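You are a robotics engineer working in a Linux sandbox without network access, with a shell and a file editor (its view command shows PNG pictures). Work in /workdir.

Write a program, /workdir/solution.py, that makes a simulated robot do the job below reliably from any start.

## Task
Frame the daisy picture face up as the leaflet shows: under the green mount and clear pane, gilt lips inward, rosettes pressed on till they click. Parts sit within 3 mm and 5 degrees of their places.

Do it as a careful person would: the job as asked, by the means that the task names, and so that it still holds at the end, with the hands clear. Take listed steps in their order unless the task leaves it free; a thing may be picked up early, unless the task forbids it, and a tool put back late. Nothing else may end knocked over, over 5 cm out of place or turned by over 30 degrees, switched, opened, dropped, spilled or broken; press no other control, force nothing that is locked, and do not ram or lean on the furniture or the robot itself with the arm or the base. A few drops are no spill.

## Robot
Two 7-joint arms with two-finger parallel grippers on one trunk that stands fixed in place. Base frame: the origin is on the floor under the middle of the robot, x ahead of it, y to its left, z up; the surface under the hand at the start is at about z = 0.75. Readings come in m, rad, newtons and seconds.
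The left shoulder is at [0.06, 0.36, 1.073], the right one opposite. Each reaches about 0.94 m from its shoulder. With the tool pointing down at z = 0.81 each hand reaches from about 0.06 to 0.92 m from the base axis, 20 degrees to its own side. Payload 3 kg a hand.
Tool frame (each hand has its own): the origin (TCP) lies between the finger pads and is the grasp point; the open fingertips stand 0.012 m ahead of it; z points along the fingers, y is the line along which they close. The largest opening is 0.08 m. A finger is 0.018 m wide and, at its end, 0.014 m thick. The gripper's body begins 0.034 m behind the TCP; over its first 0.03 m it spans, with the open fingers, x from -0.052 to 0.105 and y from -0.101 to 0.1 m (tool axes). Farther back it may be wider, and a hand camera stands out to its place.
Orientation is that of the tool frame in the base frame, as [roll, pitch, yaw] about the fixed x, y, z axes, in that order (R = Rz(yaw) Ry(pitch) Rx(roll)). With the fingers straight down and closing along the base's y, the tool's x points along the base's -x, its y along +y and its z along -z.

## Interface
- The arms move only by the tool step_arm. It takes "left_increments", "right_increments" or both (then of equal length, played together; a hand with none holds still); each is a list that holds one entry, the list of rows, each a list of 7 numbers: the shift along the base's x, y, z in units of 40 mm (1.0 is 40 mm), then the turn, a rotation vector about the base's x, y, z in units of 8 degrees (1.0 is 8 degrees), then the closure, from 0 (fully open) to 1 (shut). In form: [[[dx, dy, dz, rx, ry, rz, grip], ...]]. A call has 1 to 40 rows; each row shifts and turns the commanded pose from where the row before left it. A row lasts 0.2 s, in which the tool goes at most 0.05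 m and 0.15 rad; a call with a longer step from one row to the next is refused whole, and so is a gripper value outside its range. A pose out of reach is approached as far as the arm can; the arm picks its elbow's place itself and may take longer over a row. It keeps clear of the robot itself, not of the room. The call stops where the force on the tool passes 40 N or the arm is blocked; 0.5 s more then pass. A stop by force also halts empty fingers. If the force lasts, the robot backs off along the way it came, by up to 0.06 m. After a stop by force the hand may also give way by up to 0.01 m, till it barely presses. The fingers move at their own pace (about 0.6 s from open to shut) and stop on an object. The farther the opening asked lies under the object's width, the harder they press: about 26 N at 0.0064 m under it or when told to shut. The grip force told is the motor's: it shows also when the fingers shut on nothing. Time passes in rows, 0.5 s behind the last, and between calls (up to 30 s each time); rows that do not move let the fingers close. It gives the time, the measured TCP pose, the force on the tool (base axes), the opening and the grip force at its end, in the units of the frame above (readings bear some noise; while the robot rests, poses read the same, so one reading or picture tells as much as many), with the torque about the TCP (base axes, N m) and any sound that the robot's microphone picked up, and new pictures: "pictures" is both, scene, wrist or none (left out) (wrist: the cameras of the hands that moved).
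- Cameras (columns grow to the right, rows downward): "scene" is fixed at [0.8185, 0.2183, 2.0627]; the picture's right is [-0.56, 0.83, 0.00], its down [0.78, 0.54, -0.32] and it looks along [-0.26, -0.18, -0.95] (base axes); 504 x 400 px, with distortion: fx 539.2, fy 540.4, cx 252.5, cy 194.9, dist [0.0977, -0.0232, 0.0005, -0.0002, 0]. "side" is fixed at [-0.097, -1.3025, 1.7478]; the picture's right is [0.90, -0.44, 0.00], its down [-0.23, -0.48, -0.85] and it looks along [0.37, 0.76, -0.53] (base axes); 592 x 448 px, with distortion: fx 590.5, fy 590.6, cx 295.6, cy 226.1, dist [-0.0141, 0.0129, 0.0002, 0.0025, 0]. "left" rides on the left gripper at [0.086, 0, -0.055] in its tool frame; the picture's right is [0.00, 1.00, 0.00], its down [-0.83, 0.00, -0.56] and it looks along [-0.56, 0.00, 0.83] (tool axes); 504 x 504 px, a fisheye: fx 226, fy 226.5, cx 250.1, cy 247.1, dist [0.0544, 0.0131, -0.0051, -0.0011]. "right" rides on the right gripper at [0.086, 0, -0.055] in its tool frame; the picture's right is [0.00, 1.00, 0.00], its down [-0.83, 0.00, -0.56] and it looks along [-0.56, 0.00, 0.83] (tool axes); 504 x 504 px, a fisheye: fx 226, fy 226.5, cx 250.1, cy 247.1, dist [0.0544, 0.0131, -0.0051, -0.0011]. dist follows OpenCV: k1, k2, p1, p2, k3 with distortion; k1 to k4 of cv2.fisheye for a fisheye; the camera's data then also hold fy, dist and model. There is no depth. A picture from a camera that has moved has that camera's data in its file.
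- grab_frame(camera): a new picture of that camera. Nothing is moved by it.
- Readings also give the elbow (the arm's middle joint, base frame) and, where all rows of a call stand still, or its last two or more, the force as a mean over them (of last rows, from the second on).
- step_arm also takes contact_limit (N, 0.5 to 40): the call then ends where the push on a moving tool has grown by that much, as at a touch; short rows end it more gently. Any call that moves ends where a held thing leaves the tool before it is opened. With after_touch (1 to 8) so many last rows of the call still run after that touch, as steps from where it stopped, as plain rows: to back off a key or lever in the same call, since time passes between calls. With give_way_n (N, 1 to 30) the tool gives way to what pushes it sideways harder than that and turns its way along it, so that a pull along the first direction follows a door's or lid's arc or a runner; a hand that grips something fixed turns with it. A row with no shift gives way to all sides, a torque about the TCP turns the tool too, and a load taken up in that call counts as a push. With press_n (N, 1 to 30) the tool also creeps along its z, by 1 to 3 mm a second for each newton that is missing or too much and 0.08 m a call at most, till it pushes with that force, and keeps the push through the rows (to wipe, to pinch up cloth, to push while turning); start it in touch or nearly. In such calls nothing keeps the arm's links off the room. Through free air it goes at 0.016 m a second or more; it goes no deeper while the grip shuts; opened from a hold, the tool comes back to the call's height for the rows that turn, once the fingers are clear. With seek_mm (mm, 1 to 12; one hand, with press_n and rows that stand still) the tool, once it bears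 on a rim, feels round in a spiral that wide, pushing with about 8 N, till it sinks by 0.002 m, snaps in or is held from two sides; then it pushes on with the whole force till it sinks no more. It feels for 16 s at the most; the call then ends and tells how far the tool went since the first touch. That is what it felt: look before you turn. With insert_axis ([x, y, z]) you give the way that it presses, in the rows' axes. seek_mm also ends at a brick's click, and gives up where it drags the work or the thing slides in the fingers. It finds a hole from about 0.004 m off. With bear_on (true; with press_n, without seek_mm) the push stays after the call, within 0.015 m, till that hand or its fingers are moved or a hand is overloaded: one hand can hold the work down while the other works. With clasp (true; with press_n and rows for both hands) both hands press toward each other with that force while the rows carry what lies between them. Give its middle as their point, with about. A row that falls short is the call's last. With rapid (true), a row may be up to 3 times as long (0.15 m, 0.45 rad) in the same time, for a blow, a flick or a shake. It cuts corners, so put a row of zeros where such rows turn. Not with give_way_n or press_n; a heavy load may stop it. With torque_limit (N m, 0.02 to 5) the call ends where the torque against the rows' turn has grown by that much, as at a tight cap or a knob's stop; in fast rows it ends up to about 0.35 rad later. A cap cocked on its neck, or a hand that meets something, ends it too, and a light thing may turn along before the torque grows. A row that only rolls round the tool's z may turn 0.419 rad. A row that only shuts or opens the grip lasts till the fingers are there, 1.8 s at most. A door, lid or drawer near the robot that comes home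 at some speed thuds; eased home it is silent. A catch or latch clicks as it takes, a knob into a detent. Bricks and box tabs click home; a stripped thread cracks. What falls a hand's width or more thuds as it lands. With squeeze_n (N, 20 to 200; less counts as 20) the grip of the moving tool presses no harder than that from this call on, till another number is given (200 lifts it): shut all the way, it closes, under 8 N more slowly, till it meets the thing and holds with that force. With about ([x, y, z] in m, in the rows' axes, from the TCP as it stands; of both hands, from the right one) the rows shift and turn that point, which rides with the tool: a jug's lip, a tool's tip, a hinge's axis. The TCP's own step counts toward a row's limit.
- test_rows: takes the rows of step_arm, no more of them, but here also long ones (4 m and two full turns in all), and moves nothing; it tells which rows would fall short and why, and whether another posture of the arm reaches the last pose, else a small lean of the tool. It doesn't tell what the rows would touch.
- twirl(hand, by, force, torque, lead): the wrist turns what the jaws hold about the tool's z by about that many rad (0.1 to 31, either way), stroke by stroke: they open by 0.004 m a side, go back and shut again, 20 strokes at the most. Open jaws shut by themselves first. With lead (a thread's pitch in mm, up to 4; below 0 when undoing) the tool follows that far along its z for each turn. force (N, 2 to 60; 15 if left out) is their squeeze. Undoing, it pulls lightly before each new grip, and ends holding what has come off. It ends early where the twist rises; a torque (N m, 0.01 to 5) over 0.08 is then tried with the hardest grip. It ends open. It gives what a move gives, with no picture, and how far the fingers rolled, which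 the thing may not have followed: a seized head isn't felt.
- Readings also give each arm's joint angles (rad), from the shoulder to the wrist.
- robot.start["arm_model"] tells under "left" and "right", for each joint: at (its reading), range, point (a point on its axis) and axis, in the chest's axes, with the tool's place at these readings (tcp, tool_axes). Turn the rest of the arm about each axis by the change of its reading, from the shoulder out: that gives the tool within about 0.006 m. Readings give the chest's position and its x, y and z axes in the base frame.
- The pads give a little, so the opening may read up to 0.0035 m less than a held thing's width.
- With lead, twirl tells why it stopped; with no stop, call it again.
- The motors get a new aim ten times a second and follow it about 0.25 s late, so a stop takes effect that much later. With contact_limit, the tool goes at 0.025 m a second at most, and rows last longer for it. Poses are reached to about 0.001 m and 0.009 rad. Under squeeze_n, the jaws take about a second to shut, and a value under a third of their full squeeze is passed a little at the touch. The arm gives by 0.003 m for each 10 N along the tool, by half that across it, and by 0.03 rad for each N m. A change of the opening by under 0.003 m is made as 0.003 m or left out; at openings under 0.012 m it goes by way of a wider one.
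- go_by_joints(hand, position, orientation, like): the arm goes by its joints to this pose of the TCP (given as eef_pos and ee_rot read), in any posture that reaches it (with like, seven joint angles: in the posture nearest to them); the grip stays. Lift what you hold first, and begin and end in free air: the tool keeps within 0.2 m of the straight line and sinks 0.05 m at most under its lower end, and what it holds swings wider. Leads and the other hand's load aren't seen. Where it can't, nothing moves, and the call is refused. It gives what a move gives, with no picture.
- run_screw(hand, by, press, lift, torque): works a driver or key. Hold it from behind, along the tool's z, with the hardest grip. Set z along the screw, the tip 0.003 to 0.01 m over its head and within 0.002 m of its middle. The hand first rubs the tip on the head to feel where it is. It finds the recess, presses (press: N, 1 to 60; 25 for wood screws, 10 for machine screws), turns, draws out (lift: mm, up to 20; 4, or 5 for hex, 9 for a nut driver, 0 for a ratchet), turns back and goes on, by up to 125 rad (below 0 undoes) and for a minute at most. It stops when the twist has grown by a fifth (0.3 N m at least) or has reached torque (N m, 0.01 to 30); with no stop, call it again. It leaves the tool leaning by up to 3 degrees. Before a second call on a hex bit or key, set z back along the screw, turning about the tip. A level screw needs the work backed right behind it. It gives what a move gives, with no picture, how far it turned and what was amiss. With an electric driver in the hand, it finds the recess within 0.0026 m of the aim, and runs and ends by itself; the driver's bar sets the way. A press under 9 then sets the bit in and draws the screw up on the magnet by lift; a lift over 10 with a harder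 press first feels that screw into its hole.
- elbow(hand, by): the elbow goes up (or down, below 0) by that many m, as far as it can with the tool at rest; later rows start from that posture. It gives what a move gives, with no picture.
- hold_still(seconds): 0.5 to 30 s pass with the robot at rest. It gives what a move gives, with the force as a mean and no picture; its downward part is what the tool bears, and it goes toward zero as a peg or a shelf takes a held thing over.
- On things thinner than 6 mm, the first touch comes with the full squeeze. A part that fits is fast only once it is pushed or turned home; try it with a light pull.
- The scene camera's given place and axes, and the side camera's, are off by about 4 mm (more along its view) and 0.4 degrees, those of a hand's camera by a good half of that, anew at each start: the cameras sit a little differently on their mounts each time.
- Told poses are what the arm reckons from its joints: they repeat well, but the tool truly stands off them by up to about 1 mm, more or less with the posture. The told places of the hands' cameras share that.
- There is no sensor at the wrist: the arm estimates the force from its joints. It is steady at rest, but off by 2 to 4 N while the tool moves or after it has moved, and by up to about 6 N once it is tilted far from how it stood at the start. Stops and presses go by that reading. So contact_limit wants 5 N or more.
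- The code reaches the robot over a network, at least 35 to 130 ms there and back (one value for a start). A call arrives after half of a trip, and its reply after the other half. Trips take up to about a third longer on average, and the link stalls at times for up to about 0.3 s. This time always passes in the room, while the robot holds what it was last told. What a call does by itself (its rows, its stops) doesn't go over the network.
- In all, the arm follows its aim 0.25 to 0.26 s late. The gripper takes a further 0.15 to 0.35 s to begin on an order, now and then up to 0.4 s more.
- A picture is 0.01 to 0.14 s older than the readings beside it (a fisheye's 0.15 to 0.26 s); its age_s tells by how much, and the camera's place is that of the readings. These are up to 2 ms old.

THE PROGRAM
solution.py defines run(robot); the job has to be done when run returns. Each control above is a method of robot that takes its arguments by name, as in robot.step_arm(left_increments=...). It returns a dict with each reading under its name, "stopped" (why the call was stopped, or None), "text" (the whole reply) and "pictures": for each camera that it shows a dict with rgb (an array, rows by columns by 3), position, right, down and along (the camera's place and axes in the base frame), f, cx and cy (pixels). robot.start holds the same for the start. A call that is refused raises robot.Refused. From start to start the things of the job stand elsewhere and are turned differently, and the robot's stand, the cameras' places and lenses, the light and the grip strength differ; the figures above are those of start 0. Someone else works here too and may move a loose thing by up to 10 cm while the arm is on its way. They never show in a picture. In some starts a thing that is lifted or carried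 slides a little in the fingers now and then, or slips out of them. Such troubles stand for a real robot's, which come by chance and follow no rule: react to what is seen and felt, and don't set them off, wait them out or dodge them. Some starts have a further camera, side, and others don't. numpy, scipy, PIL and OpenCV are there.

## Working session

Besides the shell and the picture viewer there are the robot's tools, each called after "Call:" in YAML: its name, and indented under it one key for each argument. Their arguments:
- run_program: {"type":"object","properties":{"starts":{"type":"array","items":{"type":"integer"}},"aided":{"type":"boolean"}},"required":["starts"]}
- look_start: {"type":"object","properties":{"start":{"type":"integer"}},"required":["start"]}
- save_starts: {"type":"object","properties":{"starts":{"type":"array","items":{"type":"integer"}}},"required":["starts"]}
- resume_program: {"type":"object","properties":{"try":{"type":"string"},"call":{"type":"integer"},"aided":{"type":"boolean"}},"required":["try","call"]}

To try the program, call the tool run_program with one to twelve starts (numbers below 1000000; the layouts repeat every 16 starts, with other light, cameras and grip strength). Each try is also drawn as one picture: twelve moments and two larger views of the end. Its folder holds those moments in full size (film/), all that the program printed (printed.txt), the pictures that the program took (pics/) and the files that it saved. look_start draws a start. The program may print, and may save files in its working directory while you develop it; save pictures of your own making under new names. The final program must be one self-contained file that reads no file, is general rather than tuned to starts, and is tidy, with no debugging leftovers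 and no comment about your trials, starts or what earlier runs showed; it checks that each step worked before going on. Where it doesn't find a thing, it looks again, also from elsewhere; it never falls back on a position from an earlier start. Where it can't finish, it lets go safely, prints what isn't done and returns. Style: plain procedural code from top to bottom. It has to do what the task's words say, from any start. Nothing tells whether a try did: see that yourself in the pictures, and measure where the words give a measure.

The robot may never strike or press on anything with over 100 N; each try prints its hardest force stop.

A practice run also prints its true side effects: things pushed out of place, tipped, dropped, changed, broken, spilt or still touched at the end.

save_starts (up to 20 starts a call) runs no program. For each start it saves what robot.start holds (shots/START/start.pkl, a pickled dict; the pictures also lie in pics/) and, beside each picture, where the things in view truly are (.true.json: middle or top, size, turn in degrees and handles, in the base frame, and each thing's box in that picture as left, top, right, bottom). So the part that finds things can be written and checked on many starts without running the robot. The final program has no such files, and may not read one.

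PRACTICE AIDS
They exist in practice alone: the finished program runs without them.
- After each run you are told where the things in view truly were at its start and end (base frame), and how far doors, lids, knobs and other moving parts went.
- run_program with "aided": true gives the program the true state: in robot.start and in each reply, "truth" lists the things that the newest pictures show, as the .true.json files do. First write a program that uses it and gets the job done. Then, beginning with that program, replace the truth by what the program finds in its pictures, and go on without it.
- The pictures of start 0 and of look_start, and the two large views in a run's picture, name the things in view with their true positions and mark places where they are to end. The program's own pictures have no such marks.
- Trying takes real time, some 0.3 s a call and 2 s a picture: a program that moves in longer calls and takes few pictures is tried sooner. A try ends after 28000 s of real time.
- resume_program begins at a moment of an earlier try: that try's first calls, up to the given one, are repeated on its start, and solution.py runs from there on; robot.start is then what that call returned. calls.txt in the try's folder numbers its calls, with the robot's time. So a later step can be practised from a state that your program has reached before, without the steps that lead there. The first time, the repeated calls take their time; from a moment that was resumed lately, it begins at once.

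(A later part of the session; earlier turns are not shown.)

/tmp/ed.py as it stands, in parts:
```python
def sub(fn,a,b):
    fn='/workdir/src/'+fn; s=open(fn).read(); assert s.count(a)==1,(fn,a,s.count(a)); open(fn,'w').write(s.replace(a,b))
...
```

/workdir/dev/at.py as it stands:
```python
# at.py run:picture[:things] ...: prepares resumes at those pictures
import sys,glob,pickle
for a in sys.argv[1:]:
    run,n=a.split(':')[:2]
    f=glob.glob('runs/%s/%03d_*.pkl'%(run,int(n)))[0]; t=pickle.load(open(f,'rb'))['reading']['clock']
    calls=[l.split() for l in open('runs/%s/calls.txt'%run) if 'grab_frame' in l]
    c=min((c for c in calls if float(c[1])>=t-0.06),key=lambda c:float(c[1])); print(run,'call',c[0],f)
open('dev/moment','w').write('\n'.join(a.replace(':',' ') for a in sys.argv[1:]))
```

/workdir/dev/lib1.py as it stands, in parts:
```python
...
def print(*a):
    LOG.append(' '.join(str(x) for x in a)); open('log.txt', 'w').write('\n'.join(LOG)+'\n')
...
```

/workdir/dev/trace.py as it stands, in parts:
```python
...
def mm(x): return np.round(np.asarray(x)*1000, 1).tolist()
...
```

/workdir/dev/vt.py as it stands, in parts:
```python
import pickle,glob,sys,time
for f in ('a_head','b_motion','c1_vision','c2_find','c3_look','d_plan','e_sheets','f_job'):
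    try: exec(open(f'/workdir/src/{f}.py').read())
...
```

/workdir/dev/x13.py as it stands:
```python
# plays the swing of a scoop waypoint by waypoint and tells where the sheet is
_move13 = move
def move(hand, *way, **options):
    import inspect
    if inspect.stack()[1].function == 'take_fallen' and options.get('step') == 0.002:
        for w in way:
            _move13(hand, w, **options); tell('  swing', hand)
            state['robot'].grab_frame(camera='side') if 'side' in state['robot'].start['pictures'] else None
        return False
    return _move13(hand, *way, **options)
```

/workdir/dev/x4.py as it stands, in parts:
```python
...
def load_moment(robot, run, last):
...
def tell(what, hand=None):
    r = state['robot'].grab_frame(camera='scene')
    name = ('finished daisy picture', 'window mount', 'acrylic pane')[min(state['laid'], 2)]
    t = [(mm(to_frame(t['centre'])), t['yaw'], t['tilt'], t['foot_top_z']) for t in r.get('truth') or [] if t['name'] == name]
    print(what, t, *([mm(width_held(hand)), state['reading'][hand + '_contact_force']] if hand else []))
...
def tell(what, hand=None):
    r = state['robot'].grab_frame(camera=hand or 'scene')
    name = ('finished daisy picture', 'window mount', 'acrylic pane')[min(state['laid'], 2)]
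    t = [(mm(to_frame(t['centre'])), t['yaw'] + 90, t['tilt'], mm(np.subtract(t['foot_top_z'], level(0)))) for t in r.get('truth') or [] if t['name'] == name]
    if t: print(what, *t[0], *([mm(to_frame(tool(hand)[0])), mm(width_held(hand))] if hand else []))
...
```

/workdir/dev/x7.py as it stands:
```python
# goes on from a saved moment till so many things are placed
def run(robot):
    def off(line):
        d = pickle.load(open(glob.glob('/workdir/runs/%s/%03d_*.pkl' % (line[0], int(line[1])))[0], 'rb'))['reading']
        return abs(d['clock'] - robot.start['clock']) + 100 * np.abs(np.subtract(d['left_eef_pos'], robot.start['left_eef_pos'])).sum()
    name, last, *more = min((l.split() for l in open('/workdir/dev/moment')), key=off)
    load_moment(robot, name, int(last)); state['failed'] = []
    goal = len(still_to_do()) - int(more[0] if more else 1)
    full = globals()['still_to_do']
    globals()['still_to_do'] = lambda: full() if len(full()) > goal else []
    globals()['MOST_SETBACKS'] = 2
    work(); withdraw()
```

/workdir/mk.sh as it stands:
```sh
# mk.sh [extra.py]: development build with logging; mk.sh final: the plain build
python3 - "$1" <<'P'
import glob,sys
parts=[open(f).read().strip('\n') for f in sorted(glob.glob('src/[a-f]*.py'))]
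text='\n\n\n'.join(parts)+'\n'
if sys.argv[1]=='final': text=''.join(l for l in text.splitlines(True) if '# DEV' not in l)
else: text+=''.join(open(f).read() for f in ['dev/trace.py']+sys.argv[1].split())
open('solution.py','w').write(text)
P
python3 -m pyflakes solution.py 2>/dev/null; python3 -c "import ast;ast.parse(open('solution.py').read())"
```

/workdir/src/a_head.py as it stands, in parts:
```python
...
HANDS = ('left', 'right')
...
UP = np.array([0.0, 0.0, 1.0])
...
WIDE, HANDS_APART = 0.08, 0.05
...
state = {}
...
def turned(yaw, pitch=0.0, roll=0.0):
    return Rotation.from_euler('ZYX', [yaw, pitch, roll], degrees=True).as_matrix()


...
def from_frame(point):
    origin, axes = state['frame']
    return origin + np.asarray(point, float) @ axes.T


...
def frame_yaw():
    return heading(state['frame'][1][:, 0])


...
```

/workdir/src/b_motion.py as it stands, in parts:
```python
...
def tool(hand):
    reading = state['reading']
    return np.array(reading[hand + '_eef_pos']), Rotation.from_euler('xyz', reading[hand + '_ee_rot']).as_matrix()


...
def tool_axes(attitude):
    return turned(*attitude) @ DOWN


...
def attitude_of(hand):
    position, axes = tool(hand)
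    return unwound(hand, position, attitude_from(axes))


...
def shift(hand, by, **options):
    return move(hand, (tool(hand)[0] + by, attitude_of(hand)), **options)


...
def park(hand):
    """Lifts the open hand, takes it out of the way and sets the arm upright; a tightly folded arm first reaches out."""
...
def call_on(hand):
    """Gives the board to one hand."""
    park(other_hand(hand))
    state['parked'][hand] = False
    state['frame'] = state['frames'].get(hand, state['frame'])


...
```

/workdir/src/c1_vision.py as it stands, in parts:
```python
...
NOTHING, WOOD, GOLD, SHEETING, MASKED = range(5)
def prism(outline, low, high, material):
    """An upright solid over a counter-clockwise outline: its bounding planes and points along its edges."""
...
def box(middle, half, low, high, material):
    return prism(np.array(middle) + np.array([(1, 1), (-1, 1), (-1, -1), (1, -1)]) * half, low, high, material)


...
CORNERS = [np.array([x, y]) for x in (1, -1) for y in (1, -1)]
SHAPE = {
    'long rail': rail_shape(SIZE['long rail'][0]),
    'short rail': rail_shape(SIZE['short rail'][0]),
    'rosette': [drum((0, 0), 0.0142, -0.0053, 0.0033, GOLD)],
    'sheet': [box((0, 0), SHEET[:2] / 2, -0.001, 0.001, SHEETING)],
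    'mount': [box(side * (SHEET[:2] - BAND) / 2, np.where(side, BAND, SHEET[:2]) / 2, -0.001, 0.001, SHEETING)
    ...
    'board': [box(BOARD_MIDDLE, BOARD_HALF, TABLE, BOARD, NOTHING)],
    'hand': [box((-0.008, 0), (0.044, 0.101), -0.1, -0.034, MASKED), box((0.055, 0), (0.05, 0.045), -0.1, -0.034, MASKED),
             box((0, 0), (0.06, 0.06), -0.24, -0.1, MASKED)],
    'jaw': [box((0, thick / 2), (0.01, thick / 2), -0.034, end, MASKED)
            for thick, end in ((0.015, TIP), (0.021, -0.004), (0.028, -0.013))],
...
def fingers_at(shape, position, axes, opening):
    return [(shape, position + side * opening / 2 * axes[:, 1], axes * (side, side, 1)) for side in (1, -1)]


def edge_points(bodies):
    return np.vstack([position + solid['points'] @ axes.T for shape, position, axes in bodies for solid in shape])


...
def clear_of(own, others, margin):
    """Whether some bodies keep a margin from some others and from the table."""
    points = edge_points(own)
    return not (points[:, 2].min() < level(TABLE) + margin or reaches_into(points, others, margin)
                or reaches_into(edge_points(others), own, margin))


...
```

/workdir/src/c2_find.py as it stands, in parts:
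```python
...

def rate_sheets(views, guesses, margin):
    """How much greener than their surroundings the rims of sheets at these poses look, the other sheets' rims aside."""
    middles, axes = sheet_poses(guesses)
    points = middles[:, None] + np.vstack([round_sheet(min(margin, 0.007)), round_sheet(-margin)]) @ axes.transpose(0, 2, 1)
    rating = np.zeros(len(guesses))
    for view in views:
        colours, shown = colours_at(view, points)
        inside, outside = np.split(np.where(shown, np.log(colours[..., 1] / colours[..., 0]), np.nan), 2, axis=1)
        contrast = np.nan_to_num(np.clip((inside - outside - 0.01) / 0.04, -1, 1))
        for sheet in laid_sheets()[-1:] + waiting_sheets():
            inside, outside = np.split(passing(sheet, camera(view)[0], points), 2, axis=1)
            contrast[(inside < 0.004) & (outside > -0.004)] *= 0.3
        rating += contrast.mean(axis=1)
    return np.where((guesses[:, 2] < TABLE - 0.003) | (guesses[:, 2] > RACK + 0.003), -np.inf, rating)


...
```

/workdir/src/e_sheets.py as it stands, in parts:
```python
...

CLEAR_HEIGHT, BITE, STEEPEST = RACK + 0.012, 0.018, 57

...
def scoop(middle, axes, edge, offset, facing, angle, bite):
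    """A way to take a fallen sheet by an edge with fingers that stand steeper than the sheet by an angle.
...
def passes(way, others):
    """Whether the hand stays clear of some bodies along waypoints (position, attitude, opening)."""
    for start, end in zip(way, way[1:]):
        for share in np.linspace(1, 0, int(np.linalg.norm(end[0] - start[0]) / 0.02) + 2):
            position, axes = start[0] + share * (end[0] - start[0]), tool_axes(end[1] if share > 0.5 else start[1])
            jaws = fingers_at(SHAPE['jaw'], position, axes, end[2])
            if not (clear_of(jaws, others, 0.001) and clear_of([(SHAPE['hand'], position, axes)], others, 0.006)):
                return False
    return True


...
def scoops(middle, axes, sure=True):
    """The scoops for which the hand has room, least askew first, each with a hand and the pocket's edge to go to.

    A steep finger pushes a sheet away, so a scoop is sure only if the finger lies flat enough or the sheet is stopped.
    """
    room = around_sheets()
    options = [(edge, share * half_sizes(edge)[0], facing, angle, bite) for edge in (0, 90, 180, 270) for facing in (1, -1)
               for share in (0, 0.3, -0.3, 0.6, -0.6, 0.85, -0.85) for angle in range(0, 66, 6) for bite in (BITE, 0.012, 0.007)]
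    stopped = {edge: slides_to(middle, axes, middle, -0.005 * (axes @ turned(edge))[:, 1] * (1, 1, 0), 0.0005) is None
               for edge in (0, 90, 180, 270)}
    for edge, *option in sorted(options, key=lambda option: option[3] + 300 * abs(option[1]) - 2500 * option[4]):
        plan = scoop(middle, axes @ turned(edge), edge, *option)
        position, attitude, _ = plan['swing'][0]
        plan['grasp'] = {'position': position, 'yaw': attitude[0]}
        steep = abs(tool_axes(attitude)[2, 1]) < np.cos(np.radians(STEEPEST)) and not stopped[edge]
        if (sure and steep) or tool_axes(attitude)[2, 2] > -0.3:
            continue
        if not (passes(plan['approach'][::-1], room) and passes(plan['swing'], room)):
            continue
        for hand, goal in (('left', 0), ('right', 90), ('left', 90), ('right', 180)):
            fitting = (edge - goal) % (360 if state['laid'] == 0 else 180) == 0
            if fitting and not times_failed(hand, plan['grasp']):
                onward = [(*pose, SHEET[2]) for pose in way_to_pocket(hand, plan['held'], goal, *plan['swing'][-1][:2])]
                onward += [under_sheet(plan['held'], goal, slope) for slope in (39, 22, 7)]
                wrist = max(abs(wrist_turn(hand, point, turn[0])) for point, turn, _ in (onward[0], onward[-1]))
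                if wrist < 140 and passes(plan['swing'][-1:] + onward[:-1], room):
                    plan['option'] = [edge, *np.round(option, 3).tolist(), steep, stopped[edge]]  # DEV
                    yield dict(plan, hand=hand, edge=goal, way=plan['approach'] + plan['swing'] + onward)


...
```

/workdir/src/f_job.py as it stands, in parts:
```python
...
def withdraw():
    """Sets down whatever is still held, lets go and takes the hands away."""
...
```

```bash
cd /workdir && cat > dev/x14.py <<'E'
# feels how far the hand's body reaches in some directions
def run(robot):
    state.update(robot=robot, reading=robot.start, opening=dict.fromkeys(HANDS, WIDE), parked=dict.fromkeys(HANDS, False), clicked=False)
    park('right')
    spot = np.array([0.47, 0.62, 0.0])
    move('left', (np.array([0.45, 0.55, 1.05]), (0, 0, 0)))
    def touch(att, opening):
        move('left', (spot + 0.89 * UP, att, opening))
        axes = tool_axes(att)
        low = (edge_points([(SHAPE['hand'], np.zeros(3), axes)])[:, 2].min(), edge_points(fingers_at(SHAPE['jaw'], np.zeros(3), axes, opening))[:, 2].min())
        z = 0.75 - min(low)
        move('left', (spot + (z + 0.012) * UP, att), step=0.01)
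        t = move('left', (spot + (z - 0.04) * UP, att), step=0.002, contact_limit=6)
        print(att, opening, 'model hand/jaw', mm(np.negative(low)), 'felt', mm(tool('left')[0][2] - 0.75), t, state['reading']['left_contact_force'])
        move('left', (spot + 0.89 * UP, att))
    for att, o in (((0, 0, 0), 0), ((0, 0, -35), 0.08), ((0, 0, -42), 0.08), ((0, 0, -50), 0.08), ((0, 0, -60), 0.08), ((0, 0, -70), 0.08),
                   ((0, 15, -50), 0.08), ((0, -15, -50), 0.08), ((0, 30, -50), 0.08), ((0, -30, -50), 0.08), ((0, 0, -50), 0.0),
                   ((0, -45, 0), 0), ((0, -60, 0), 0), ((0, -70, 0), 0), ((0, 35, 0), 0), ((0, 50, 0), 0)):
        try: touch(att, o)
        except Exception as e: print(att, repr(e)); move('left', (spot + 0.95 * UP, attitude_of('left')))
    park('left')
E
sh mk.sh dev/x14.py
```

```text
(no output)
```

View /workdir/runs/061_start147/pics/000_side.png

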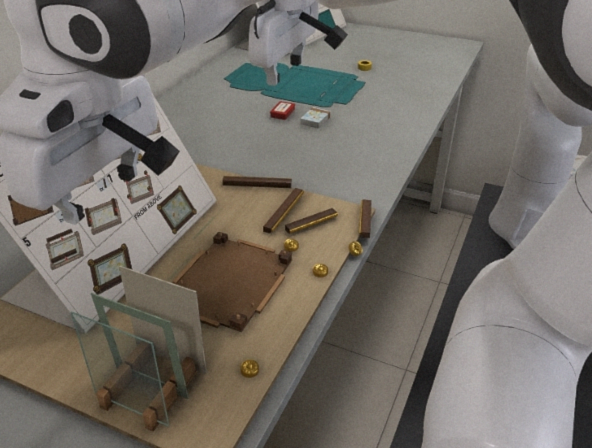

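Call:
run_program:
  starts: [147]
  aided: true

```text
start 147: the program ran to its end; ended at 145 s after 69 calls; force stops 0; side effects: none; picture: runs/063_start147/film.png
truly, at the start (base frame, m): frame back middle [0.525, 0.07, 0.775], turned -90.0 degrees; finished daisy picture middle [0.515, 0.268, 0.851], turned 90.0 degrees; window mount middle [0.515, 0.324, 0.851], turned -90.0 degrees; acrylic pane middle [0.515, 0.368, 0.851], turned 90.0 degrees; long frame rail middle [0.628, -0.239, 0.769], turned 20.0 degrees; long frame rail middle [0.525, -0.165, 0.769], turned -90.0 degrees; short frame rail middle [0.457, -0.152, 0.769], turned -124.0 degrees; short frame rail middle [0.361, -0.208, 0.769], turned 107.0 degrees; corner rosette middle [0.396, 0.233, 0.768], turned 26.0 degrees; corner rosette middle [0.384, -0.022, 0.768], turned -180.0 degrees; corner rosette middle [0.464, -0.067, 0.768], turned 86.0 degrees; corner rosette middle [0.347, -0.114, 0.763], turned -151.0 degrees; leaflet middle [0.772, 0.07, 0.895], turned -90.0 degrees; framing drawing board middle [0.615, 0.07, 0.773], turned -90.0 degrees
truly, at the end (base frame, m): frame back middle [0.525, 0.07, 0.775], turned -90.0 degrees; finished daisy picture middle [0.515, 0.268, 0.851], turned 90.0 degrees; window mount middle [0.515, 0.324, 0.851], turned -90.0 degrees; acrylic pane middle [0.515, 0.368, 0.851], turned 90.0 degrees; long frame rail middle [0.628, -0.239, 0.769], turned 20.0 degrees; long frame rail middle [0.525, -0.165, 0.769], turned -90.0 degrees; short frame rail middle [0.457, -0.152, 0.769], turned -124.0 degrees; short frame rail middle [0.361, -0.208, 0.769], turned 107.0 degrees; corner rosette middle [0.396, 0.233, 0.768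], turned 26.0 degrees; corner rosette middle [0.384, -0.022, 0.768], turned -180.0 degrees; corner rosette middle [0.464, -0.067, 0.768], turned 86.0 degrees; corner rosette middle [0.347, -0.114, 0.763], turned -151.0 degrees; daisy card set middle [0.64, -0.607, 0.759], turned -93.0 degrees; teal gift box left front ear middle [0.659, -0.71, 0.751], turned to 0.0 degrees (shut 90.0, open 0.0); red paint tin middle [0.74, -0.607, 0.76], turned -87.0 degrees
truly, parts that move: teal gift box left front ear turns from 90 (shut) to 0 (open) degrees: 0 at the start, 0 to 0 on the way, 0 at the end
(0, 0, 0) 0 model hand/jaw [-34.0, 12.0] felt 12.5 True [1.3, -0.2, 1.5]
(0, 0, -35) 0.08 model hand/jaw [30.1, 41.4] felt 41.4 True [2.2, -1.2, -0.3]
(0, 0, -42) 0.08 model hand/jaw [42.3, 45.7] felt 45.7 True [0.9, -1.5, -1.0]
(0, 0, -50) 0.08 model hand/jaw [55.5, 49.8] felt 49.9 True [1.8, -1.3, -0.4]
(0, 0, -60) 0.08 model hand/jaw [70.5, 53.6] felt 65.7 True [2.2, -2.5, -0.1]
(0, 0, -70) 0.08 model hand/jaw [83.3, 59.5] felt 79.6 True [0.5, -1.1, -0.1]
(0, 15, -50) 0.08 model hand/jaw [66.7, 50.4] felt 50.5 True [-0.2, -0.3, -0.3]
(0, -15, -50) 0.08 model hand/jaw [62.6, 50.4] felt 50.8 True [1.0, -0.5, -2.3]
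(0, 30, -50) 0.08 model hand/jaw [73.3, 47.5] felt 49.7 True [0.9, -0.2, -0.2]
(0, -30, -50) 0.08 model hand/jaw [65.3, 47.5] felt 48.7 True [0.3, -0.4, -1.1]
(0, 0, -50) 0.0 model hand/jaw [55.5, 19.2] felt 49.5 True [1.2, 0.6, 2.3]
(0, -45, 0) 0 model hand/jaw [50.2, 15.6] felt 32.8 True [0.5, 1.4, -0.4]
(0, -60, 0) 0 model hand/jaw [73.9, 14.7] felt 58.5 True [4.0, -0.8, 1.6]
(0, -70, 0) 0 model hand/jaw [87.0, 13.5] felt 77.7 True [2.2, -1.0, 2.2]
(0, 35, 0) 0 model hand/jaw [2.0, 15.6] felt 15.1 True [2.2, -3.2, 2.7]
(0, 50, 0) 0 model hand/jaw [18.0, 15.4] felt 14.9 True [1.0, -3.2, 0.4]
```

```bash
cd /workdir && cp -r src old/src_063 && grep -n "SHAPE\['hand'\]\|passes(" src/*.py && cat /tmp/ed.py && python3 - <<'E'
exec(open('/tmp/ed.py').read())
sub('c1_vision', """    'hand': [box((-0.008, 0), (0.044, 0.101), -0.1, -0.034, MASKED), box((0.055, 0), (0.05, 0.045), -0.1, -0.034, MASKED),
             box((0, 0), (0.06, 0.06), -0.24, -0.1, MASKED)],
""", """    'hand': [box((-0.008, 0), (0.044, 0.101), -0.1, -0.034, MASKED)] + CAMERA_AND_WRIST,
    'tapered hand': [prism(TAPER + [(-x, -y) for x, y in TAPER], -0.1, -0.041, MASKED),
                     box((0, 0), (0.052, 0.045), -0.1, -0.034, MASKED)] + CAMERA_AND_WRIST,
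""")
sub('c1_vision', """SHAPE = {
""", """TAPER = [(0.038, 0.05), (0.018, 0.101), (-0.018, 0.101), (-0.038, 0.05)]
CAMERA_AND_WRIST = [box((0.055, 0), (0.05, 0.045), -0.1, -0.034, MASKED), box((0, 0), (0.06, 0.06), -0.24, -0.1, MASKED)]
SHAPE = {
""")
sub('e_sheets', "clear_of([(SHAPE['hand'], position, axes)], others, 0.006)", "clear_of([(SHAPE['tapered hand'], position, axes)], others, 0.004)")
sub('e_sheets', "RACK + 0.012, 0.018, 57", "RACK + 0.012, 0.018, 47")
sub('e_sheets', "for angle in range(0, 66, 6)", "for angle in range(0, 66, 4)")
E
cat dev/t31.py | head -40; grep -l "scoops" dev/*.py
```

```text
src/e_sheets.py:122:def passes(way, others):
src/e_sheets.py:128:            if not (clear_of(jaws, others, 0.001) and clear_of([(SHAPE['hand'], position, axes)], others, 0.006)):
src/e_sheets.py:154:        if not (passes(plan['approach'][::-1], room) and passes(plan['swing'], room)):
src/e_sheets.py:162:                if wrist < 140 and passes(plan['swing'][-1:] + onward[:-1], room):
src/e_sheets.py:233:        if (abs(wrist_turn(hand, spot, yaw)) < 150 and not times_failed(hand, grasp) and passes(way, around_sheets())
src/e_sheets.py:234:                and clear_of([(SHAPE['hand'], way[1][0], tool_axes(way[1][1]))], [next_sheet(middle, axes)], 0.004)):
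def sub(fn,a,b):
    fn='/workdir/src/'+fn; s=open(fn).read(); assert s.count(a)==1,(fn,a,s.count(a)); open(fn,'w').write(s.replace(a,b))
def redef(fn,name,text):
    import re
    fn='/workdir/src/'+fn; s=open(fn).read()
    m=re.search(r'^def %s\(.*?(?=\n\n\n\S|\n*\Z)'%name,s,re.S|re.M); assert m,(fn,name)
    open(fn,'w').write(s[:m.start()]+text.strip('\n')+s[m.end():])
# crops of rosettes in close looks: upside-down and upright
exec(open('dev/t30.py').read().split("if __name__")[0])
rows=[[],[]]
for run in ('044_start1','044_start2','044_start7','044_start0'):
    n=[0,0]
    for fs in groups(run,'look_at_part'):
        for f in fs[:2]:
            d=pickle.load(open(f,'rb'))
            if abs(np.linalg.det(d['state']['frame'][1])-1)>2e-3 or d['state']['free']['short rail']: continue
            state.update(copy.deepcopy(d['state'])); v=loadv(f); P=tool(v['hand'])[0]
            T=[t for t in d['truth'] if 'rosette' in t['name']]
            t=min(T,key=lambda t:np.linalg.norm((t['centre']-P)[:2])); k=int(t['tilt']>90)
            if n[k]>=(4 if k else 2): continue
            n[k]+=1
            pts=grid(np.array(t['centre'])+0.004*UP,np.eye(3),(0.022,0.022),0.00022)
            u,w,_=pixels(v,pts); im=cv2.remap(np.ascontiguousarray(v['picture']['rgb'][:,:,::-1]),u.astype(np.float32),w.astype(np.float32),cv2.INTER_CUBIC)
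            cv2.putText(im,'%s %s t%d'%(run[9:],f.split('/')[-1][:3],t['tilt']),(2,12),0,0.45,(0,0,255)); rows[k].append(im)
n=max(map(len,rows))
cv2.imwrite('/tmp/a.png',np.vstack([np.hstack(r+[r[0]*0]*(n-len(r))) for r in rows]))
dev/t16.py
dev/t21.py
dev/x9.pyTraceback (most recent call last):
  File "<stdin>", line 2, in <module>
  File "<string>", line 2, in sub
FileNotFoundError: [Errno 2] No such file or directory: '/workdir/src/c1_vision'
```

```bash
cd /workdir && python3 - <<'E'
exec(open('/tmp/ed.py').read())
sub('c1_vision.py', """    'hand': [box((-0.008, 0), (0.044, 0.101), -0.1, -0.034, MASKED), box((0.055, 0), (0.05, 0.045), -0.1, -0.034, MASKED),
             box((0, 0), (0.06, 0.06), -0.24, -0.1, MASKED)],
""", """    'hand': [box((-0.008, 0), (0.044, 0.101), -0.1, -0.034, MASKED)] + CAMERA_AND_WRIST,
    'tapered hand': [prism(TAPER + [(-x, -y) for x, y in TAPER], -0.1, -0.041, MASKED),
                     box((0, 0), (0.052, 0.045), -0.1, -0.034, MASKED)] + CAMERA_AND_WRIST,
""")
sub('c1_vision.py', """SHAPE = {
""", """TAPER = [(0.038, 0.05), (0.018, 0.101), (-0.018, 0.101), (-0.038, 0.05)]
CAMERA_AND_WRIST = [box((0.055, 0), (0.05, 0.045), -0.1, -0.034, MASKED), box((0, 0), (0.06, 0.06), -0.24, -0.1, MASKED)]
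SHAPE = {
""")
sub('e_sheets.py', "clear_of([(SHAPE['hand'], position, axes)], others, 0.006)", "clear_of([(SHAPE['tapered hand'], position, axes)], others, 0.004)")
sub('e_sheets.py', "RACK + 0.012, 0.018, 57", "RACK + 0.012, 0.018, 47")
sub('e_sheets.py', "for angle in range(0, 66, 6)", "for angle in range(0, 66, 4)")
E
cat dev/t21.py; sed -n 1,25p dev/t30.py
```

```text
# the recovery planner on recorded poses of fallen sheets (no arm check)
exec(open('dev/vt.py').read())
import multiprocessing as mp,copy,os,re
def cases():
    out=[]
    for run in sorted(glob.glob('runs/0[2-9]*')):
        if not os.path.exists(run+'/log.txt'): continue
        fs=sorted(glob.glob(run+'/*_find_fallen_sheet.pkl'))
        for l in open(run+'/log.txt'):
            m=re.match(r'\s*([\d.]+)\s+fallen ([\d.]+) 0 \[(.*)\] \[(.*)\]',l)
            if m and float(m[2])>0.8 and fs:
                f=min(fs,key=lambda f:abs(pickle.load(open(f,'rb'))['reading']['clock']-float(m[1])))
                v=np.array([float(x) for x in m[3].replace(',',' ').split()+m[4].split()])
                if not any(np.abs(v-o[1]).max()<6 for o in out): out.append((f,v))
    return out
def one(a):
    f,v=a; d=pickle.load(open(f,'rb')); state.update(copy.deepcopy(d['state'])); state['failed']=[]; t0=time.time()
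    pose=from_frame(v[:3]/1000),turned(*v[3:]); pose=pose[0],pose[1]@turned(0 if pose[1][0,0]>0 else 180)
    s='%s L%d %s: '%(f[5:].split('/')[0],state['laid'],np.round(v).astype(int).tolist())
    if in_pocket(*pose): return s+'in pocket'
    for name,g in (('home',pushes_home(*pose)),('scoop',scoops(*pose)),('nudge',nudges(*pose)),('unsure',scoops(*pose,sure=False))):
        p=next(g,None)
        if p: return s+'%s %s %s %.0fs'%(name,p['hand'],p.get('option') or np.round(np.array(p['slide'][1][-1])*1e3),time.time()-t0)
    return s+'NONE %.0fs'%(time.time()-t0)
if __name__=='__main__':
    with mp.Pool(os.cpu_count()) as P:
        for s in P.imap(one,cases()): print(s,flush=True)
# t30.py RUN...: surveys against truth (only those with something odd unless -a)
exec(open('dev/vt.py').read())
import copy
def note(*a): pass
_round=round
def round(x,n=None): return _round(float(x),n)
def mm(x): return np.round(np.asarray(x)*1000).astype(int).tolist()
def groups(run,name):
    out=[];last=-9
    for f in sorted(glob.glob('runs/%s/*_%s.pkl'%(run,name))):
        n=int(f.split('/')[-1][:3])
        if n!=last+1: out.append([])
        out[-1].append(f); last=n
    return out
def load_group(fs):
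    vs=[]
    for f in fs:
        state.update(copy.deepcopy(pickle.load(open(f,'rb'))['state'])); vs.append(loadv(f))
    return vs
def truths(vs):
    T={}
    for v in vs:
        for t in v['d']['truth'] or []:
            if t['name'] in KIND: T[(t['name'],*t['centre'])]=t
    T=[dict(t,kind=KIND[t['name']],p=np.array(t['centre'])) for t in T.values()]
```

```bash
cd /workdir && head -12 dev/vt.py; sh mk.sh "dev/x4.py dev/x7.py dev/x13.py" && sed -i "s/globals()\['MOST_SETBACKS'\] = 2/globals()['MOST_SETBACKS'] = 0/" solution.py; timeout 550 python3 dev/t21.py
```

```text
import pickle,glob,sys,time
for f in ('a_head','b_motion','c1_vision','c2_find','c3_look','d_plan','e_sheets','f_job'):
    try: exec(open(f'/workdir/src/{f}.py').read())
    except FileNotFoundError: pass
np.set_printoptions(suppress=True,linewidth=200)
KIND={'long frame rail':'long rail','short frame rail':'short rail','corner rosette':'rosette'}
def reset():
    state.update(mount={h:np.zeros(6) for h in HANDS},loose=[]); state.update(board_colour={},frames={},laid=0,free={k:list(v) for k,v in SEATS.items()})
def loadv(fn,bal=True):
    d=pickle.load(open(fn,'rb')); state['reading']=d['reading']; v=make_view(d['hand'],d['pic']); v['d']=d; v['fn']=fn
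    return balance(v) if bal else v
def trueB(v):
029_start0 L0 [0, 65, 13, 0, 0, 8]: home left [  1. -67.   0.] 0s
029_start0 L0 [0, 0, 2, 0, 0, 0]: in pocket
030_start1 L2 [0, 18, 9, 0, 0, 5]: home left [  0. -20.   0.] 0s
031_start2 L0 [8, 25, 12, -4, -7, 2]: nudge left [ -1. -15.  -0.] 14s
031_start2 L0 [-1, 3, 9, -5, -5, 2]: nudge left [30. -3. -0.] 22s
032_start13 L0 [5, 186, 39, -8, 0, 32]: scoop right [90, 0.025, 1.0, 28.0, 0.007, np.False_, True] 3s
033_start2 L0 [7, 11, 12, -3, 0, 7]: scoop left [0, 0.0, 1.0, 64.0, 0.012, False, True] 6s
034_start14 L2 [13, 14, 12, 0, -1, 7]: scoop left [0, 0.0, 1.0, 64.0, 0.012, False, True] 5s
034_start14 L2 [13, -1, 5, 0, 0, 0]: NONE 16s
035_start15 L1 [21, 54, 11, -7, -3, 3]: nudge left [ 6. 50.  0.] 29s
035_start15 L1 [23, 64, 11, -7, -3, 4]: nudge left [ 6. 50.  0.] 38s
035_start15 L1 [28, 82, 12, -10, -3, 5]: nudge left [ 3. 15.  0.] 7s
037_start118 L1 [-35, 203, 20, 4, -11, 9]: scoop right [90, 0.05, 1.0, 56.0, 0.007, np.False_, False] 5s
037_start118 L1 [-38, 197, 20, -2, -9, 10]: scoop right [90, 0.05, 1.0, 52.0, 0.007, np.False_, False] 4s
037_start118 L1 [-28, 196, 20, -7, -8, 12]: scoop right [90, 0.05, 1.0, 52.0, 0.007, np.False_, False] 4s
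037_start118 L1 [-27, 190, 28, -2, 0, 24]: scoop right [90, 0.05, 1.0, 28.0, 0.018, np.False_, False] 1s
040_start15 L1 [28, 96, 12, -8, -5, -8]: scoop left [180, 0.0, 1.0, 36.0, 0.007, np.False_, True] 3s
041_start118 L1 [-46, 201, 13, -4, 0, 13]: scoop right [90, 0.05, 1.0, 44.0, 0.018, np.False_, True] 2s
041_start118 L1 [-35, 195, 23, 0, 26, 0]: scoop right [90, 0.0, 1.0, 12.0, 0.018, np.False_, True] 0s
061_start147 L1 [-12, 218, 14, 0, 0, 13]: scoop right [90, 0.025, 1.0, 44.0, 0.007, np.False_, False] 4s
061_start147 L1 [-3, 206, 23, -6, 12, 10]: scoop right [90, -0.05, 1.0, 32.0, 0.018, np.False_, False] 2s
061_start147 L1 [13, 204, 21, -2, 11, 9]: scoop right [90, -0.05, 1.0, 32.0, 0.012, np.False_, False] 3s
061_start147 L1 [31, 206, 14, -2, 0, 13]: NONE 20s
```

Call:
resume_program:
  try: "061_start147"
  call: 88
  aided: true

```text
start 147: the program ran to its end; ended at 246 s after 48 calls; force stops 0; side effects: none; picture: runs/064_start147/film.png
truly, at the start (base frame, m): frame back middle [0.525, 0.07, 0.775], turned -90.0 degrees; finished daisy picture middle [0.515, 0.268, 0.851], turned 90.0 degrees; window mount middle [0.515, 0.324, 0.851], turned -90.0 degrees; acrylic pane middle [0.515, 0.368, 0.851], turned 90.0 degrees; long frame rail middle [0.628, -0.239, 0.769], turned 20.0 degrees; long frame rail middle [0.525, -0.165, 0.769], turned -90.0 degrees; short frame rail middle [0.457, -0.152, 0.769], turned -124.0 degrees; short frame rail middle [0.361, -0.208, 0.769], turned 107.0 degrees; corner rosette middle [0.396, 0.233, 0.768], turned 26.0 degrees; corner rosette middle [0.384, -0.022, 0.768], turned -180.0 degrees; corner rosette middle [0.464, -0.067, 0.768], turned 86.0 degrees; corner rosette middle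 [0.347, -0.114, 0.763], turned -151.0 degrees; leaflet middle [0.772, 0.07, 0.895], turned -90.0 degrees; framing drawing board middle [0.615, 0.07, 0.773], turned -90.0 degrees
truly, at the end (base frame, m): frame back middle [0.526, 0.069, 0.775], turned -90.0 degrees; finished daisy picture middle [0.526, 0.068, 0.769], turned -90.0 degrees; window mount middle [0.519, 0.275, 0.789], turned -98.0 degrees; acrylic pane middle [0.515, 0.373, 0.851], turned -90.0 degrees; long frame rail middle [0.628, -0.239, 0.769], turned 20.0 degrees; long frame rail middle [0.525, -0.165, 0.769], turned -90.0 degrees; short frame rail middle [0.457, -0.152, 0.769], turned -124.0 degrees; short frame rail middle [0.361, -0.208, 0.769], turned 107.0 degrees; corner rosette middle [0.396, 0.233, 0.768], turned 26.0 degrees; corner rosette middle [0.384, -0.022, 0.768], turned -180.0 degrees; corner rosette middle [0.464, -0.067, 0.768], turned 86.0 degrees; corner rosette middle [0.347, -0.114, 0.763], turned -151.0 degrees; daisy card set middle [0.64, -0.607, 0.759], turned -93.0 degrees; teal gift box left front ear middle [0.659, -0.71, 0.751], turned to 0.0 degrees (shut 90.0, open 0.0); red paint tin middle [0.74, -0.607, 0.76], turned -87.0 degrees
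truly, parts that move: teal gift box left front ear turns from 90 (shut) to 0 (open) degrees: 0 at the start, 0 to 0 on the way, 0 at the end
  swing [-8.3, 217.7, 13.3] 0.0 12 [-6.7, 33.3] [-49.2, 236.0, 51.5] 80.2
  swing [-7.3, 210.7, 19.3] -3.0 14 [-6.7, 45.3] [-48.3, 231.0, 66.1] 80.2
  swing [-6.3, 205.7, 20.3] -8.0 14 [-6.7, 46.3] [-49.7, 229.4, 79.1] 69.9
  swing [-6.3, 205.7, 20.3] -8.0 14 [-6.7, 46.3] [-48.7, 225.5, 87.6] 55.9
  swing [-6.3, 205.7, 20.3] -8.0 14 [-6.7, 46.3] [-43.9, 225.7, 96.0] 41.4
  swing [-6.3, 205.7, 20.3] -8.0 14 [-6.7, 46.3] [-38.5, 223.1, 100.0] 26.6
  swing [-6.3, 205.7, 20.3] -8.0 14 [-6.7, 46.3] [-29.7, 222.9, 104.1] 11.8
swung [-6.3, 205.7, 20.3] -8.0 14 [-6.7, 46.3] [-29.7, 222.9, 104.1] 11.8
Setback: the fingers did not shut on the sheet
```

```bash
cd /workdir && ls runs/064_start147/pics | grep png | tail -22 | tr '\n' ' '; python3 - <<'E'
import glob
from PIL import Image
import numpy as np
fs=sorted(glob.glob('runs/064_start147/pics/*_side.png'))[-7:-4]
rs=sorted(glob.glob('runs/064_start147/pics/*_right.png'))[-8:-5]
a=np.hstack([np.array(Image.open(f).convert('RGB').crop((50,250,250,448)).resize((504,504),Image.LANCZOS)) for f in fs])
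b=np.hstack([np.array(Image.open(f).convert('RGB')) for f in rs])
Image.fromarray(np.vstack([a,b])).save('/tmp/a.png')
E
```

```text
112_left.png 116_left.png 119_left.png 123_left.png 126_left.png 129_left.png 133_left.png 136_left.png 139_left.png 148_right.png 150_right.png 152_right.png 154_right.png 157_right.png 159_right.png 161_right.png 162_right.png Traceback (most recent call last):
  File "<stdin>", line 6, in <module>
    return _nx.concatenate(arrs, 1, dtype=dtype, casting=casting)
           ~~~~~~~~~~~~~~~^^^^^^^^^^^^^^^^^^^^^^^^^^^^^^^^^^^^^^^
ValueError: need at least one array to concatenate
```

View /tmp/a.png

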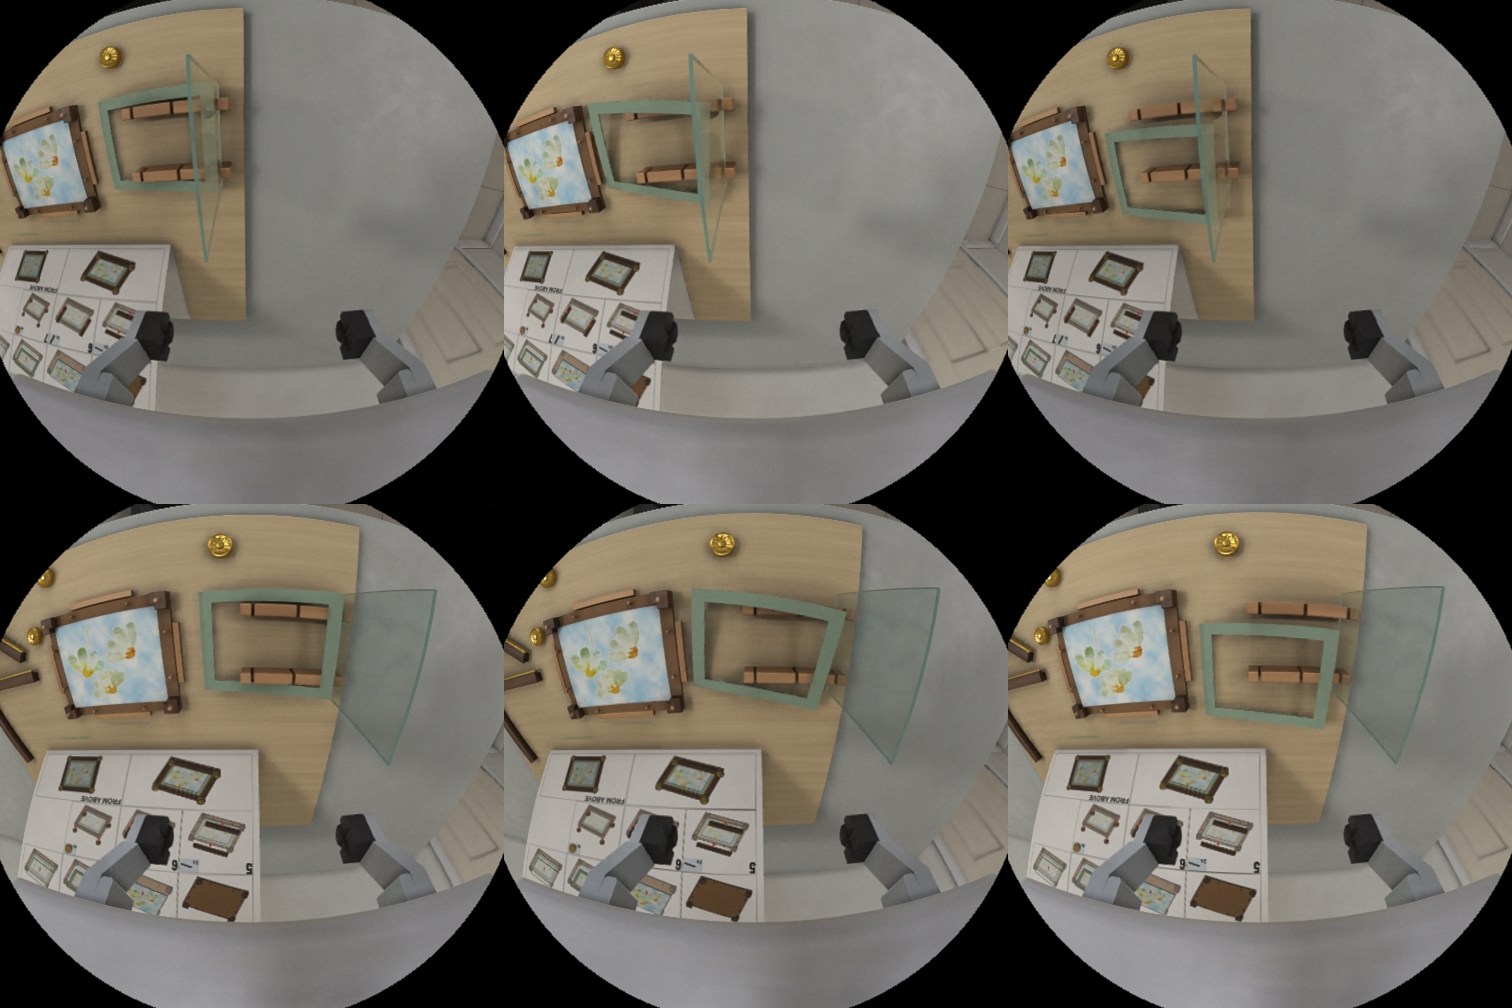

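```bash
cd /workdir && python3 - <<'E'
import glob
from PIL import Image
import numpy as np
rs=sorted(glob.glob('runs/064_start147/pics/*_right.png'))[:3]
b=np.hstack([np.array(Image.open(f).convert('RGB').crop((130,150,460,480)).resize((500,500),Image.LANCZOS)) for f in rs])
Image.fromarray(b).save('/tmp/b.png')
E
```

```text
(no output)
```

View /tmp/b.png

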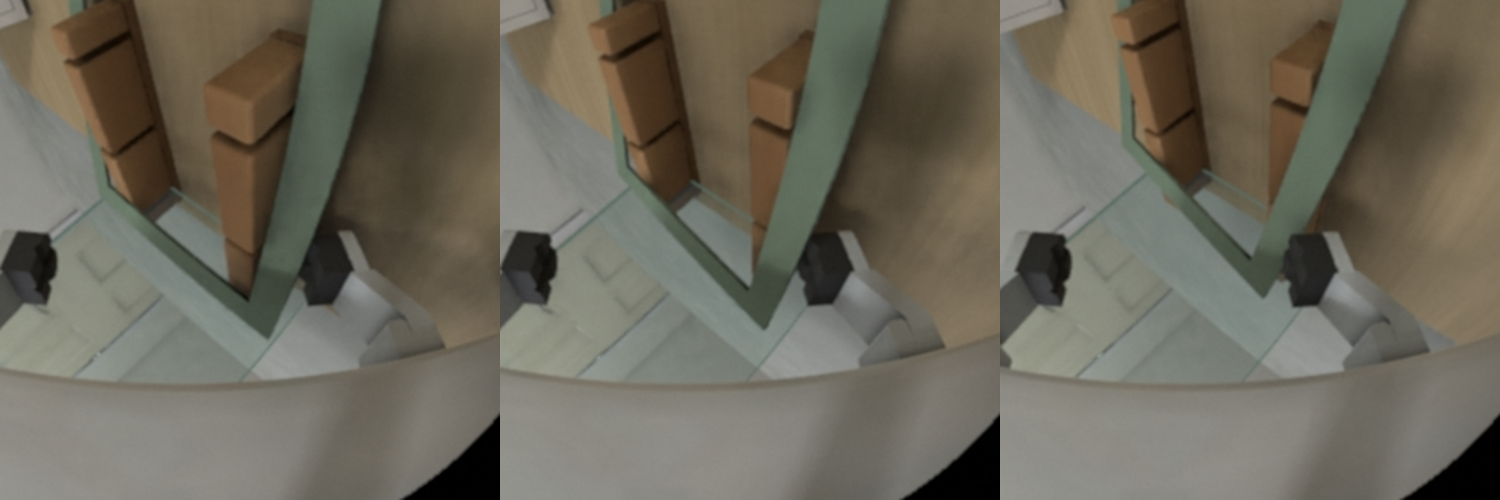

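```bash
cd /workdir && for r in 018_start19 019_start27; do echo "=== $r"; grep -n "^def " runs/$r/solution.py | awk -F'[ (]' '{printf "%s ", $2}' | tr ' ' '\n' | grep -n -i -E "fallen|scoop|pinch|edge|tilt|rais|recover" | tr '\n' ' '; echo; sed -n '/fallen 0/,$p' runs/$r/log.txt | cut -c1-130 | grep -v follow | head -14; done; sed -n '/^def take_fallen/,/^def [a-s]/p' runs/019_start27/solution.py | head -50
```

```text
=== 018_start19
46:edge_points 59:trace_edges 82:find_fallen_sheet 113:pinch 116:pinches 117:take_fallen 121:recover_sheet 
 179.7   fallen 0.94 1.00 [5.1, 192.5, 21.6] [ 1.4  9.3 10.5]
 189.3   pinch right 90 [ 9.0e+01 -2.5e-02  1.0e+00  4.8e+01  2.2e-02] [ 90. -10. -33.]
 207.6    touch take_fallen [-3.3, -1.9, 6.8] [-0.1, -3.7, 3.8]
 209.8 RAISE next_step Setback('the fingers met something beside the sheet')
 225.3 racked False
 235.1   fallen 0.98 1.00 [8.6, 195.8, 20.5] [ 4.9  9.3 10.7]
 244.6   pinch left 90 [ 9.0e+01 -2.5e-02  1.0e+00  4.8e+01  2.2e-02] [ 93. -11. -33.]
 261.2    touch take_fallen [-5.1, -0.4, 7.4] [-2.4, -3.1, 5.4]
 263.5 RAISE next_step Setback('the fingers met something beside the sheet')
 278.1 racked False
 288.1   fallen 0.98 1.00 [11.4, 197.3, 20.4] [ 7.3  8.9 10.8]
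 296.8   pinch left 90 [ 9.0e+01 -2.5e-02 -1.0e+00  5.6e+01  2.2e-02] [-84.  11.  25.]
 313.3    touch take_fallen [-4.1, -1.6, 6.1] [-1.7, -1.1, 4.1]
 316.2 RAISE next_step Setback('the fingers met something beside the sheet')
=== 019_start27
46:edge_points 59:trace_edges 82:find_fallen_sheet 113:pinch 116:pinches 117:take_fallen 121:recover_sheet 
 191.1   fallen 0.96 0.99 [-29.9, 193.6, 20.4] [  4.5 -10.2   9.8]
 201.7   pinch left 90 [2.7e+02 5.0e-02 1.0e+00 5.6e+01 2.2e-02] [-84.  10. -24.]
 214.0    free take_fallen [-0.4, -0.8, 0.4] [0.6, -0.3, 3.3]
 215.4   jam 11.5 vs 20.2 [0.3, 0.6, 1.9]
 220.6 RAISE next_step Setback('the fingers did not shut on the sheet')
 227.9    touch withdraw [0.2, -0.1, 38.4] [0.0, 1.0, 1.5]
 244.4 racked False
 254.2   fallen 0.96 0.90 [-98.3, 174.5, 14.4] [  3.8 -16.6   0.1]
 264.6   pinch left 90 [2.7e+02 2.5e-02 1.0e+00 5.6e+01 2.2e-02] [-86.   0. -17.]
 276.8    free take_fallen [-0.9, -0.5, 0.2] [0.0, -0.8, 0.8]
 278.0   jam 11.3 vs 20.2 [0.3, -1.0, 1.6]
 302.0   sheet in hand 0.94 [8.8, -1.0, 0.0] [-0.   0.  -0.1] [-0.5, 0.8, 0.1]
 311.3    touch lay_sheet [-6.6, -0.4, 7.0] [0.8, -1.6, 1.1]
 311.3 RAISE next_step Setback('the sheet met something over the pocket')
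def take_fallen(plan):
    hand, measured_in = plan['hand'], state['frame'][0]
    call_on(hand)
    offset = state['frame'][0] - measured_in
    high, near, at_edge = ((position + offset, *rest) for position, *rest in plan['approach'])
    move(hand, high)
    move(hand, (near[0] + 0.02 * UP, *near[1:]), step=0.02)
    move(hand, near, at_edge, step=0.005, contact_limit=9)
    if np.linalg.norm(tool(hand)[0] - at_edge[0]) < 0.003:
        set_opening(hand, 0)
    if not 0.001 < width_held(hand) < at_edge[2] - 0.004:
        set_opening(hand, at_edge[2])
        move(hand, near, high, step=0.02)
        raise Setback('the fingers did not get hold of the fallen sheet')
    note('  jam', mm(width_held(hand)), 'vs', mm(plan['swing'][0][2]), state['reading'][hand + '_contact_force'])  # DEV
    move(hand, *[(position + offset, attitude) for position, attitude, _ in plan['swing'][1:]], step=0.008)
    check_sheet_held(hand)


def bring_to_pocket(hand, held, edge):
```

```bash
cd /workdir && cat > dev/x15.py <<'E'
# variants of the scoop at one fallen pose
def run(robot):
    load_moment(robot, '061_start147', 19); state['failed'] = []
    middle, axes = from_frame(np.array([-11.5, 218.1, 13.5]) / 1000), turned(frame_yaw(), 0.3, 12.8)
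    park('left'); hand = 'right'
    plan = scoop(middle, axes @ turned(90), 90, *OPTION)
    measured_in = state['frame'][0]
    call_on(hand)
    offset = state['frame'][0] - measured_in
    high, near, beside, *swing, lifted = ((position + offset, *rest) for position, *rest in plan['approach'] + plan['swing'])
    move(hand, high)
    move(hand, (near[0] + 0.02 * UP, *near[1:]), step=0.02)
    move(hand, near, beside, step=0.005, contact_limit=9); tell('beside', hand)
    variant(hand, beside, swing, lifted)
    withdraw()
E
cat > dev/v.py <<'E'
OPTION = (0.025, 1, 46, 0.012)
def variant(hand, beside, swing, lifted):
    for k in range(8):
        shift(hand, 0.004 * UP, step=0.002); tell('  up', hand)
E
python3 dev/at.py 061_start147:19; sh mk.sh "dev/x4.py dev/x15.py dev/v.py"
```

```text
061_start147 call 106 runs/061_start147/019_find_fallen_sheet.pkl
```

Call:
resume_program:
  try: "061_start147"
  call: 106
  aided: true

```text
start 147: the program ran to its end; ended at 223 s after 23 calls; force stops 0; side effects: none; picture: runs/065_start147/film.png
truly, at the start (base frame, m): frame back middle [0.525, 0.07, 0.775], turned -90.0 degrees; finished daisy picture middle [0.515, 0.268, 0.851], turned 90.0 degrees; window mount middle [0.515, 0.324, 0.851], turned -90.0 degrees; acrylic pane middle [0.515, 0.368, 0.851], turned 90.0 degrees; long frame rail middle [0.628, -0.239, 0.769], turned 20.0 degrees; long frame rail middle [0.525, -0.165, 0.769], turned -90.0 degrees; short frame rail middle [0.457, -0.152, 0.769], turned -124.0 degrees; short frame rail middle [0.361, -0.208, 0.769], turned 107.0 degrees; corner rosette middle [0.396, 0.233, 0.768], turned 26.0 degrees; corner rosette middle [0.384, -0.022, 0.768], turned -180.0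 degrees; corner rosette middle [0.464, -0.067, 0.768], turned 86.0 degrees; corner rosette middle [0.347, -0.114, 0.763], turned -151.0 degrees; leaflet middle [0.772, 0.07, 0.895], turned -90.0 degrees; framing drawing board middle [0.615, 0.07, 0.773], turned -90.0 degrees
truly, at the end (base frame, m): frame back middle [0.526, 0.069, 0.775], turned -90.0 degrees; finished daisy picture middle [0.526, 0.068, 0.769], turned -90.0 degrees; window mount middle [0.514, 0.285, 0.782], turned -91.0 degrees; acrylic pane middle [0.515, 0.373, 0.851], turned -90.0 degrees; long frame rail middle [0.628, -0.239, 0.769], turned 20.0 degrees; long frame rail middle [0.525, -0.165, 0.769], turned -90.0 degrees; short frame rail middle [0.457, -0.152, 0.769], turned -124.0 degrees; short frame rail middle [0.361, -0.208, 0.769], turned 107.0 degrees; corner rosette middle [0.396, 0.233, 0.768], turned 26.0 degrees; corner rosette middle [0.384, -0.022, 0.768], turned -180.0 degrees; corner rosette middle [0.464, -0.067, 0.768], turned 86.0 degrees; corner rosette middle [0.347, -0.114, 0.763], turned -151.0 degrees; daisy card set middle [0.64, -0.607, 0.759], turned -93.0 degrees; teal gift box left front ear middle [0.659, -0.71, 0.751], turned to 0.0 degrees (shut 90.0, open 0.0); red paint tin middle [0.74, -0.607, 0.76], turned -87.0 degrees
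truly, parts that move: teal gift box left front ear turns from 90 (shut) to 0 (open) degrees: 0 at the start, 0 to 0 on the way, 0 at the end
beside [-11.3, 217.8, 13.3] 0.0 13 [-6.7, 32.3] [-48.6, 236.3, 42.5] 80.2
  up [-11.3, 217.8, 13.3] 0.0 13 [-6.7, 32.3] [-49.0, 236.5, 46.3] 80.2
  up [-10.3, 217.8, 14.3] 0.0 12 [-6.7, 34.3] [-49.1, 236.6, 49.8] 80.2
  up [-9.3, 217.8, 15.3] 0.0 12 [-6.7, 37.3] [-49.2, 236.6, 54.4] 80.2
  up [-9.3, 217.8, 16.3] -1.0 13 [-6.7, 39.3] [-49.2, 236.7, 57.7] 80.2
  up [-8.3, 217.8, 17.3] -1.0 13 [-6.7, 41.3] [-49.1, 236.4, 61.6] 80.2
  up [-7.3, 217.8, 19.3] -1.0 13 [-6.7, 44.3] [-49.0, 236.6, 65.5] 80.2
  up [-7.3, 216.8, 20.3] -2.0 14 [-6.7, 47.3] [-49.1, 236.5, 69.6] 80.2
  up [-11.3, 215.8, 13.3] -1.0 13 [-6.7, 32.3] [-48.8, 236.6, 74.1] 80.2
```

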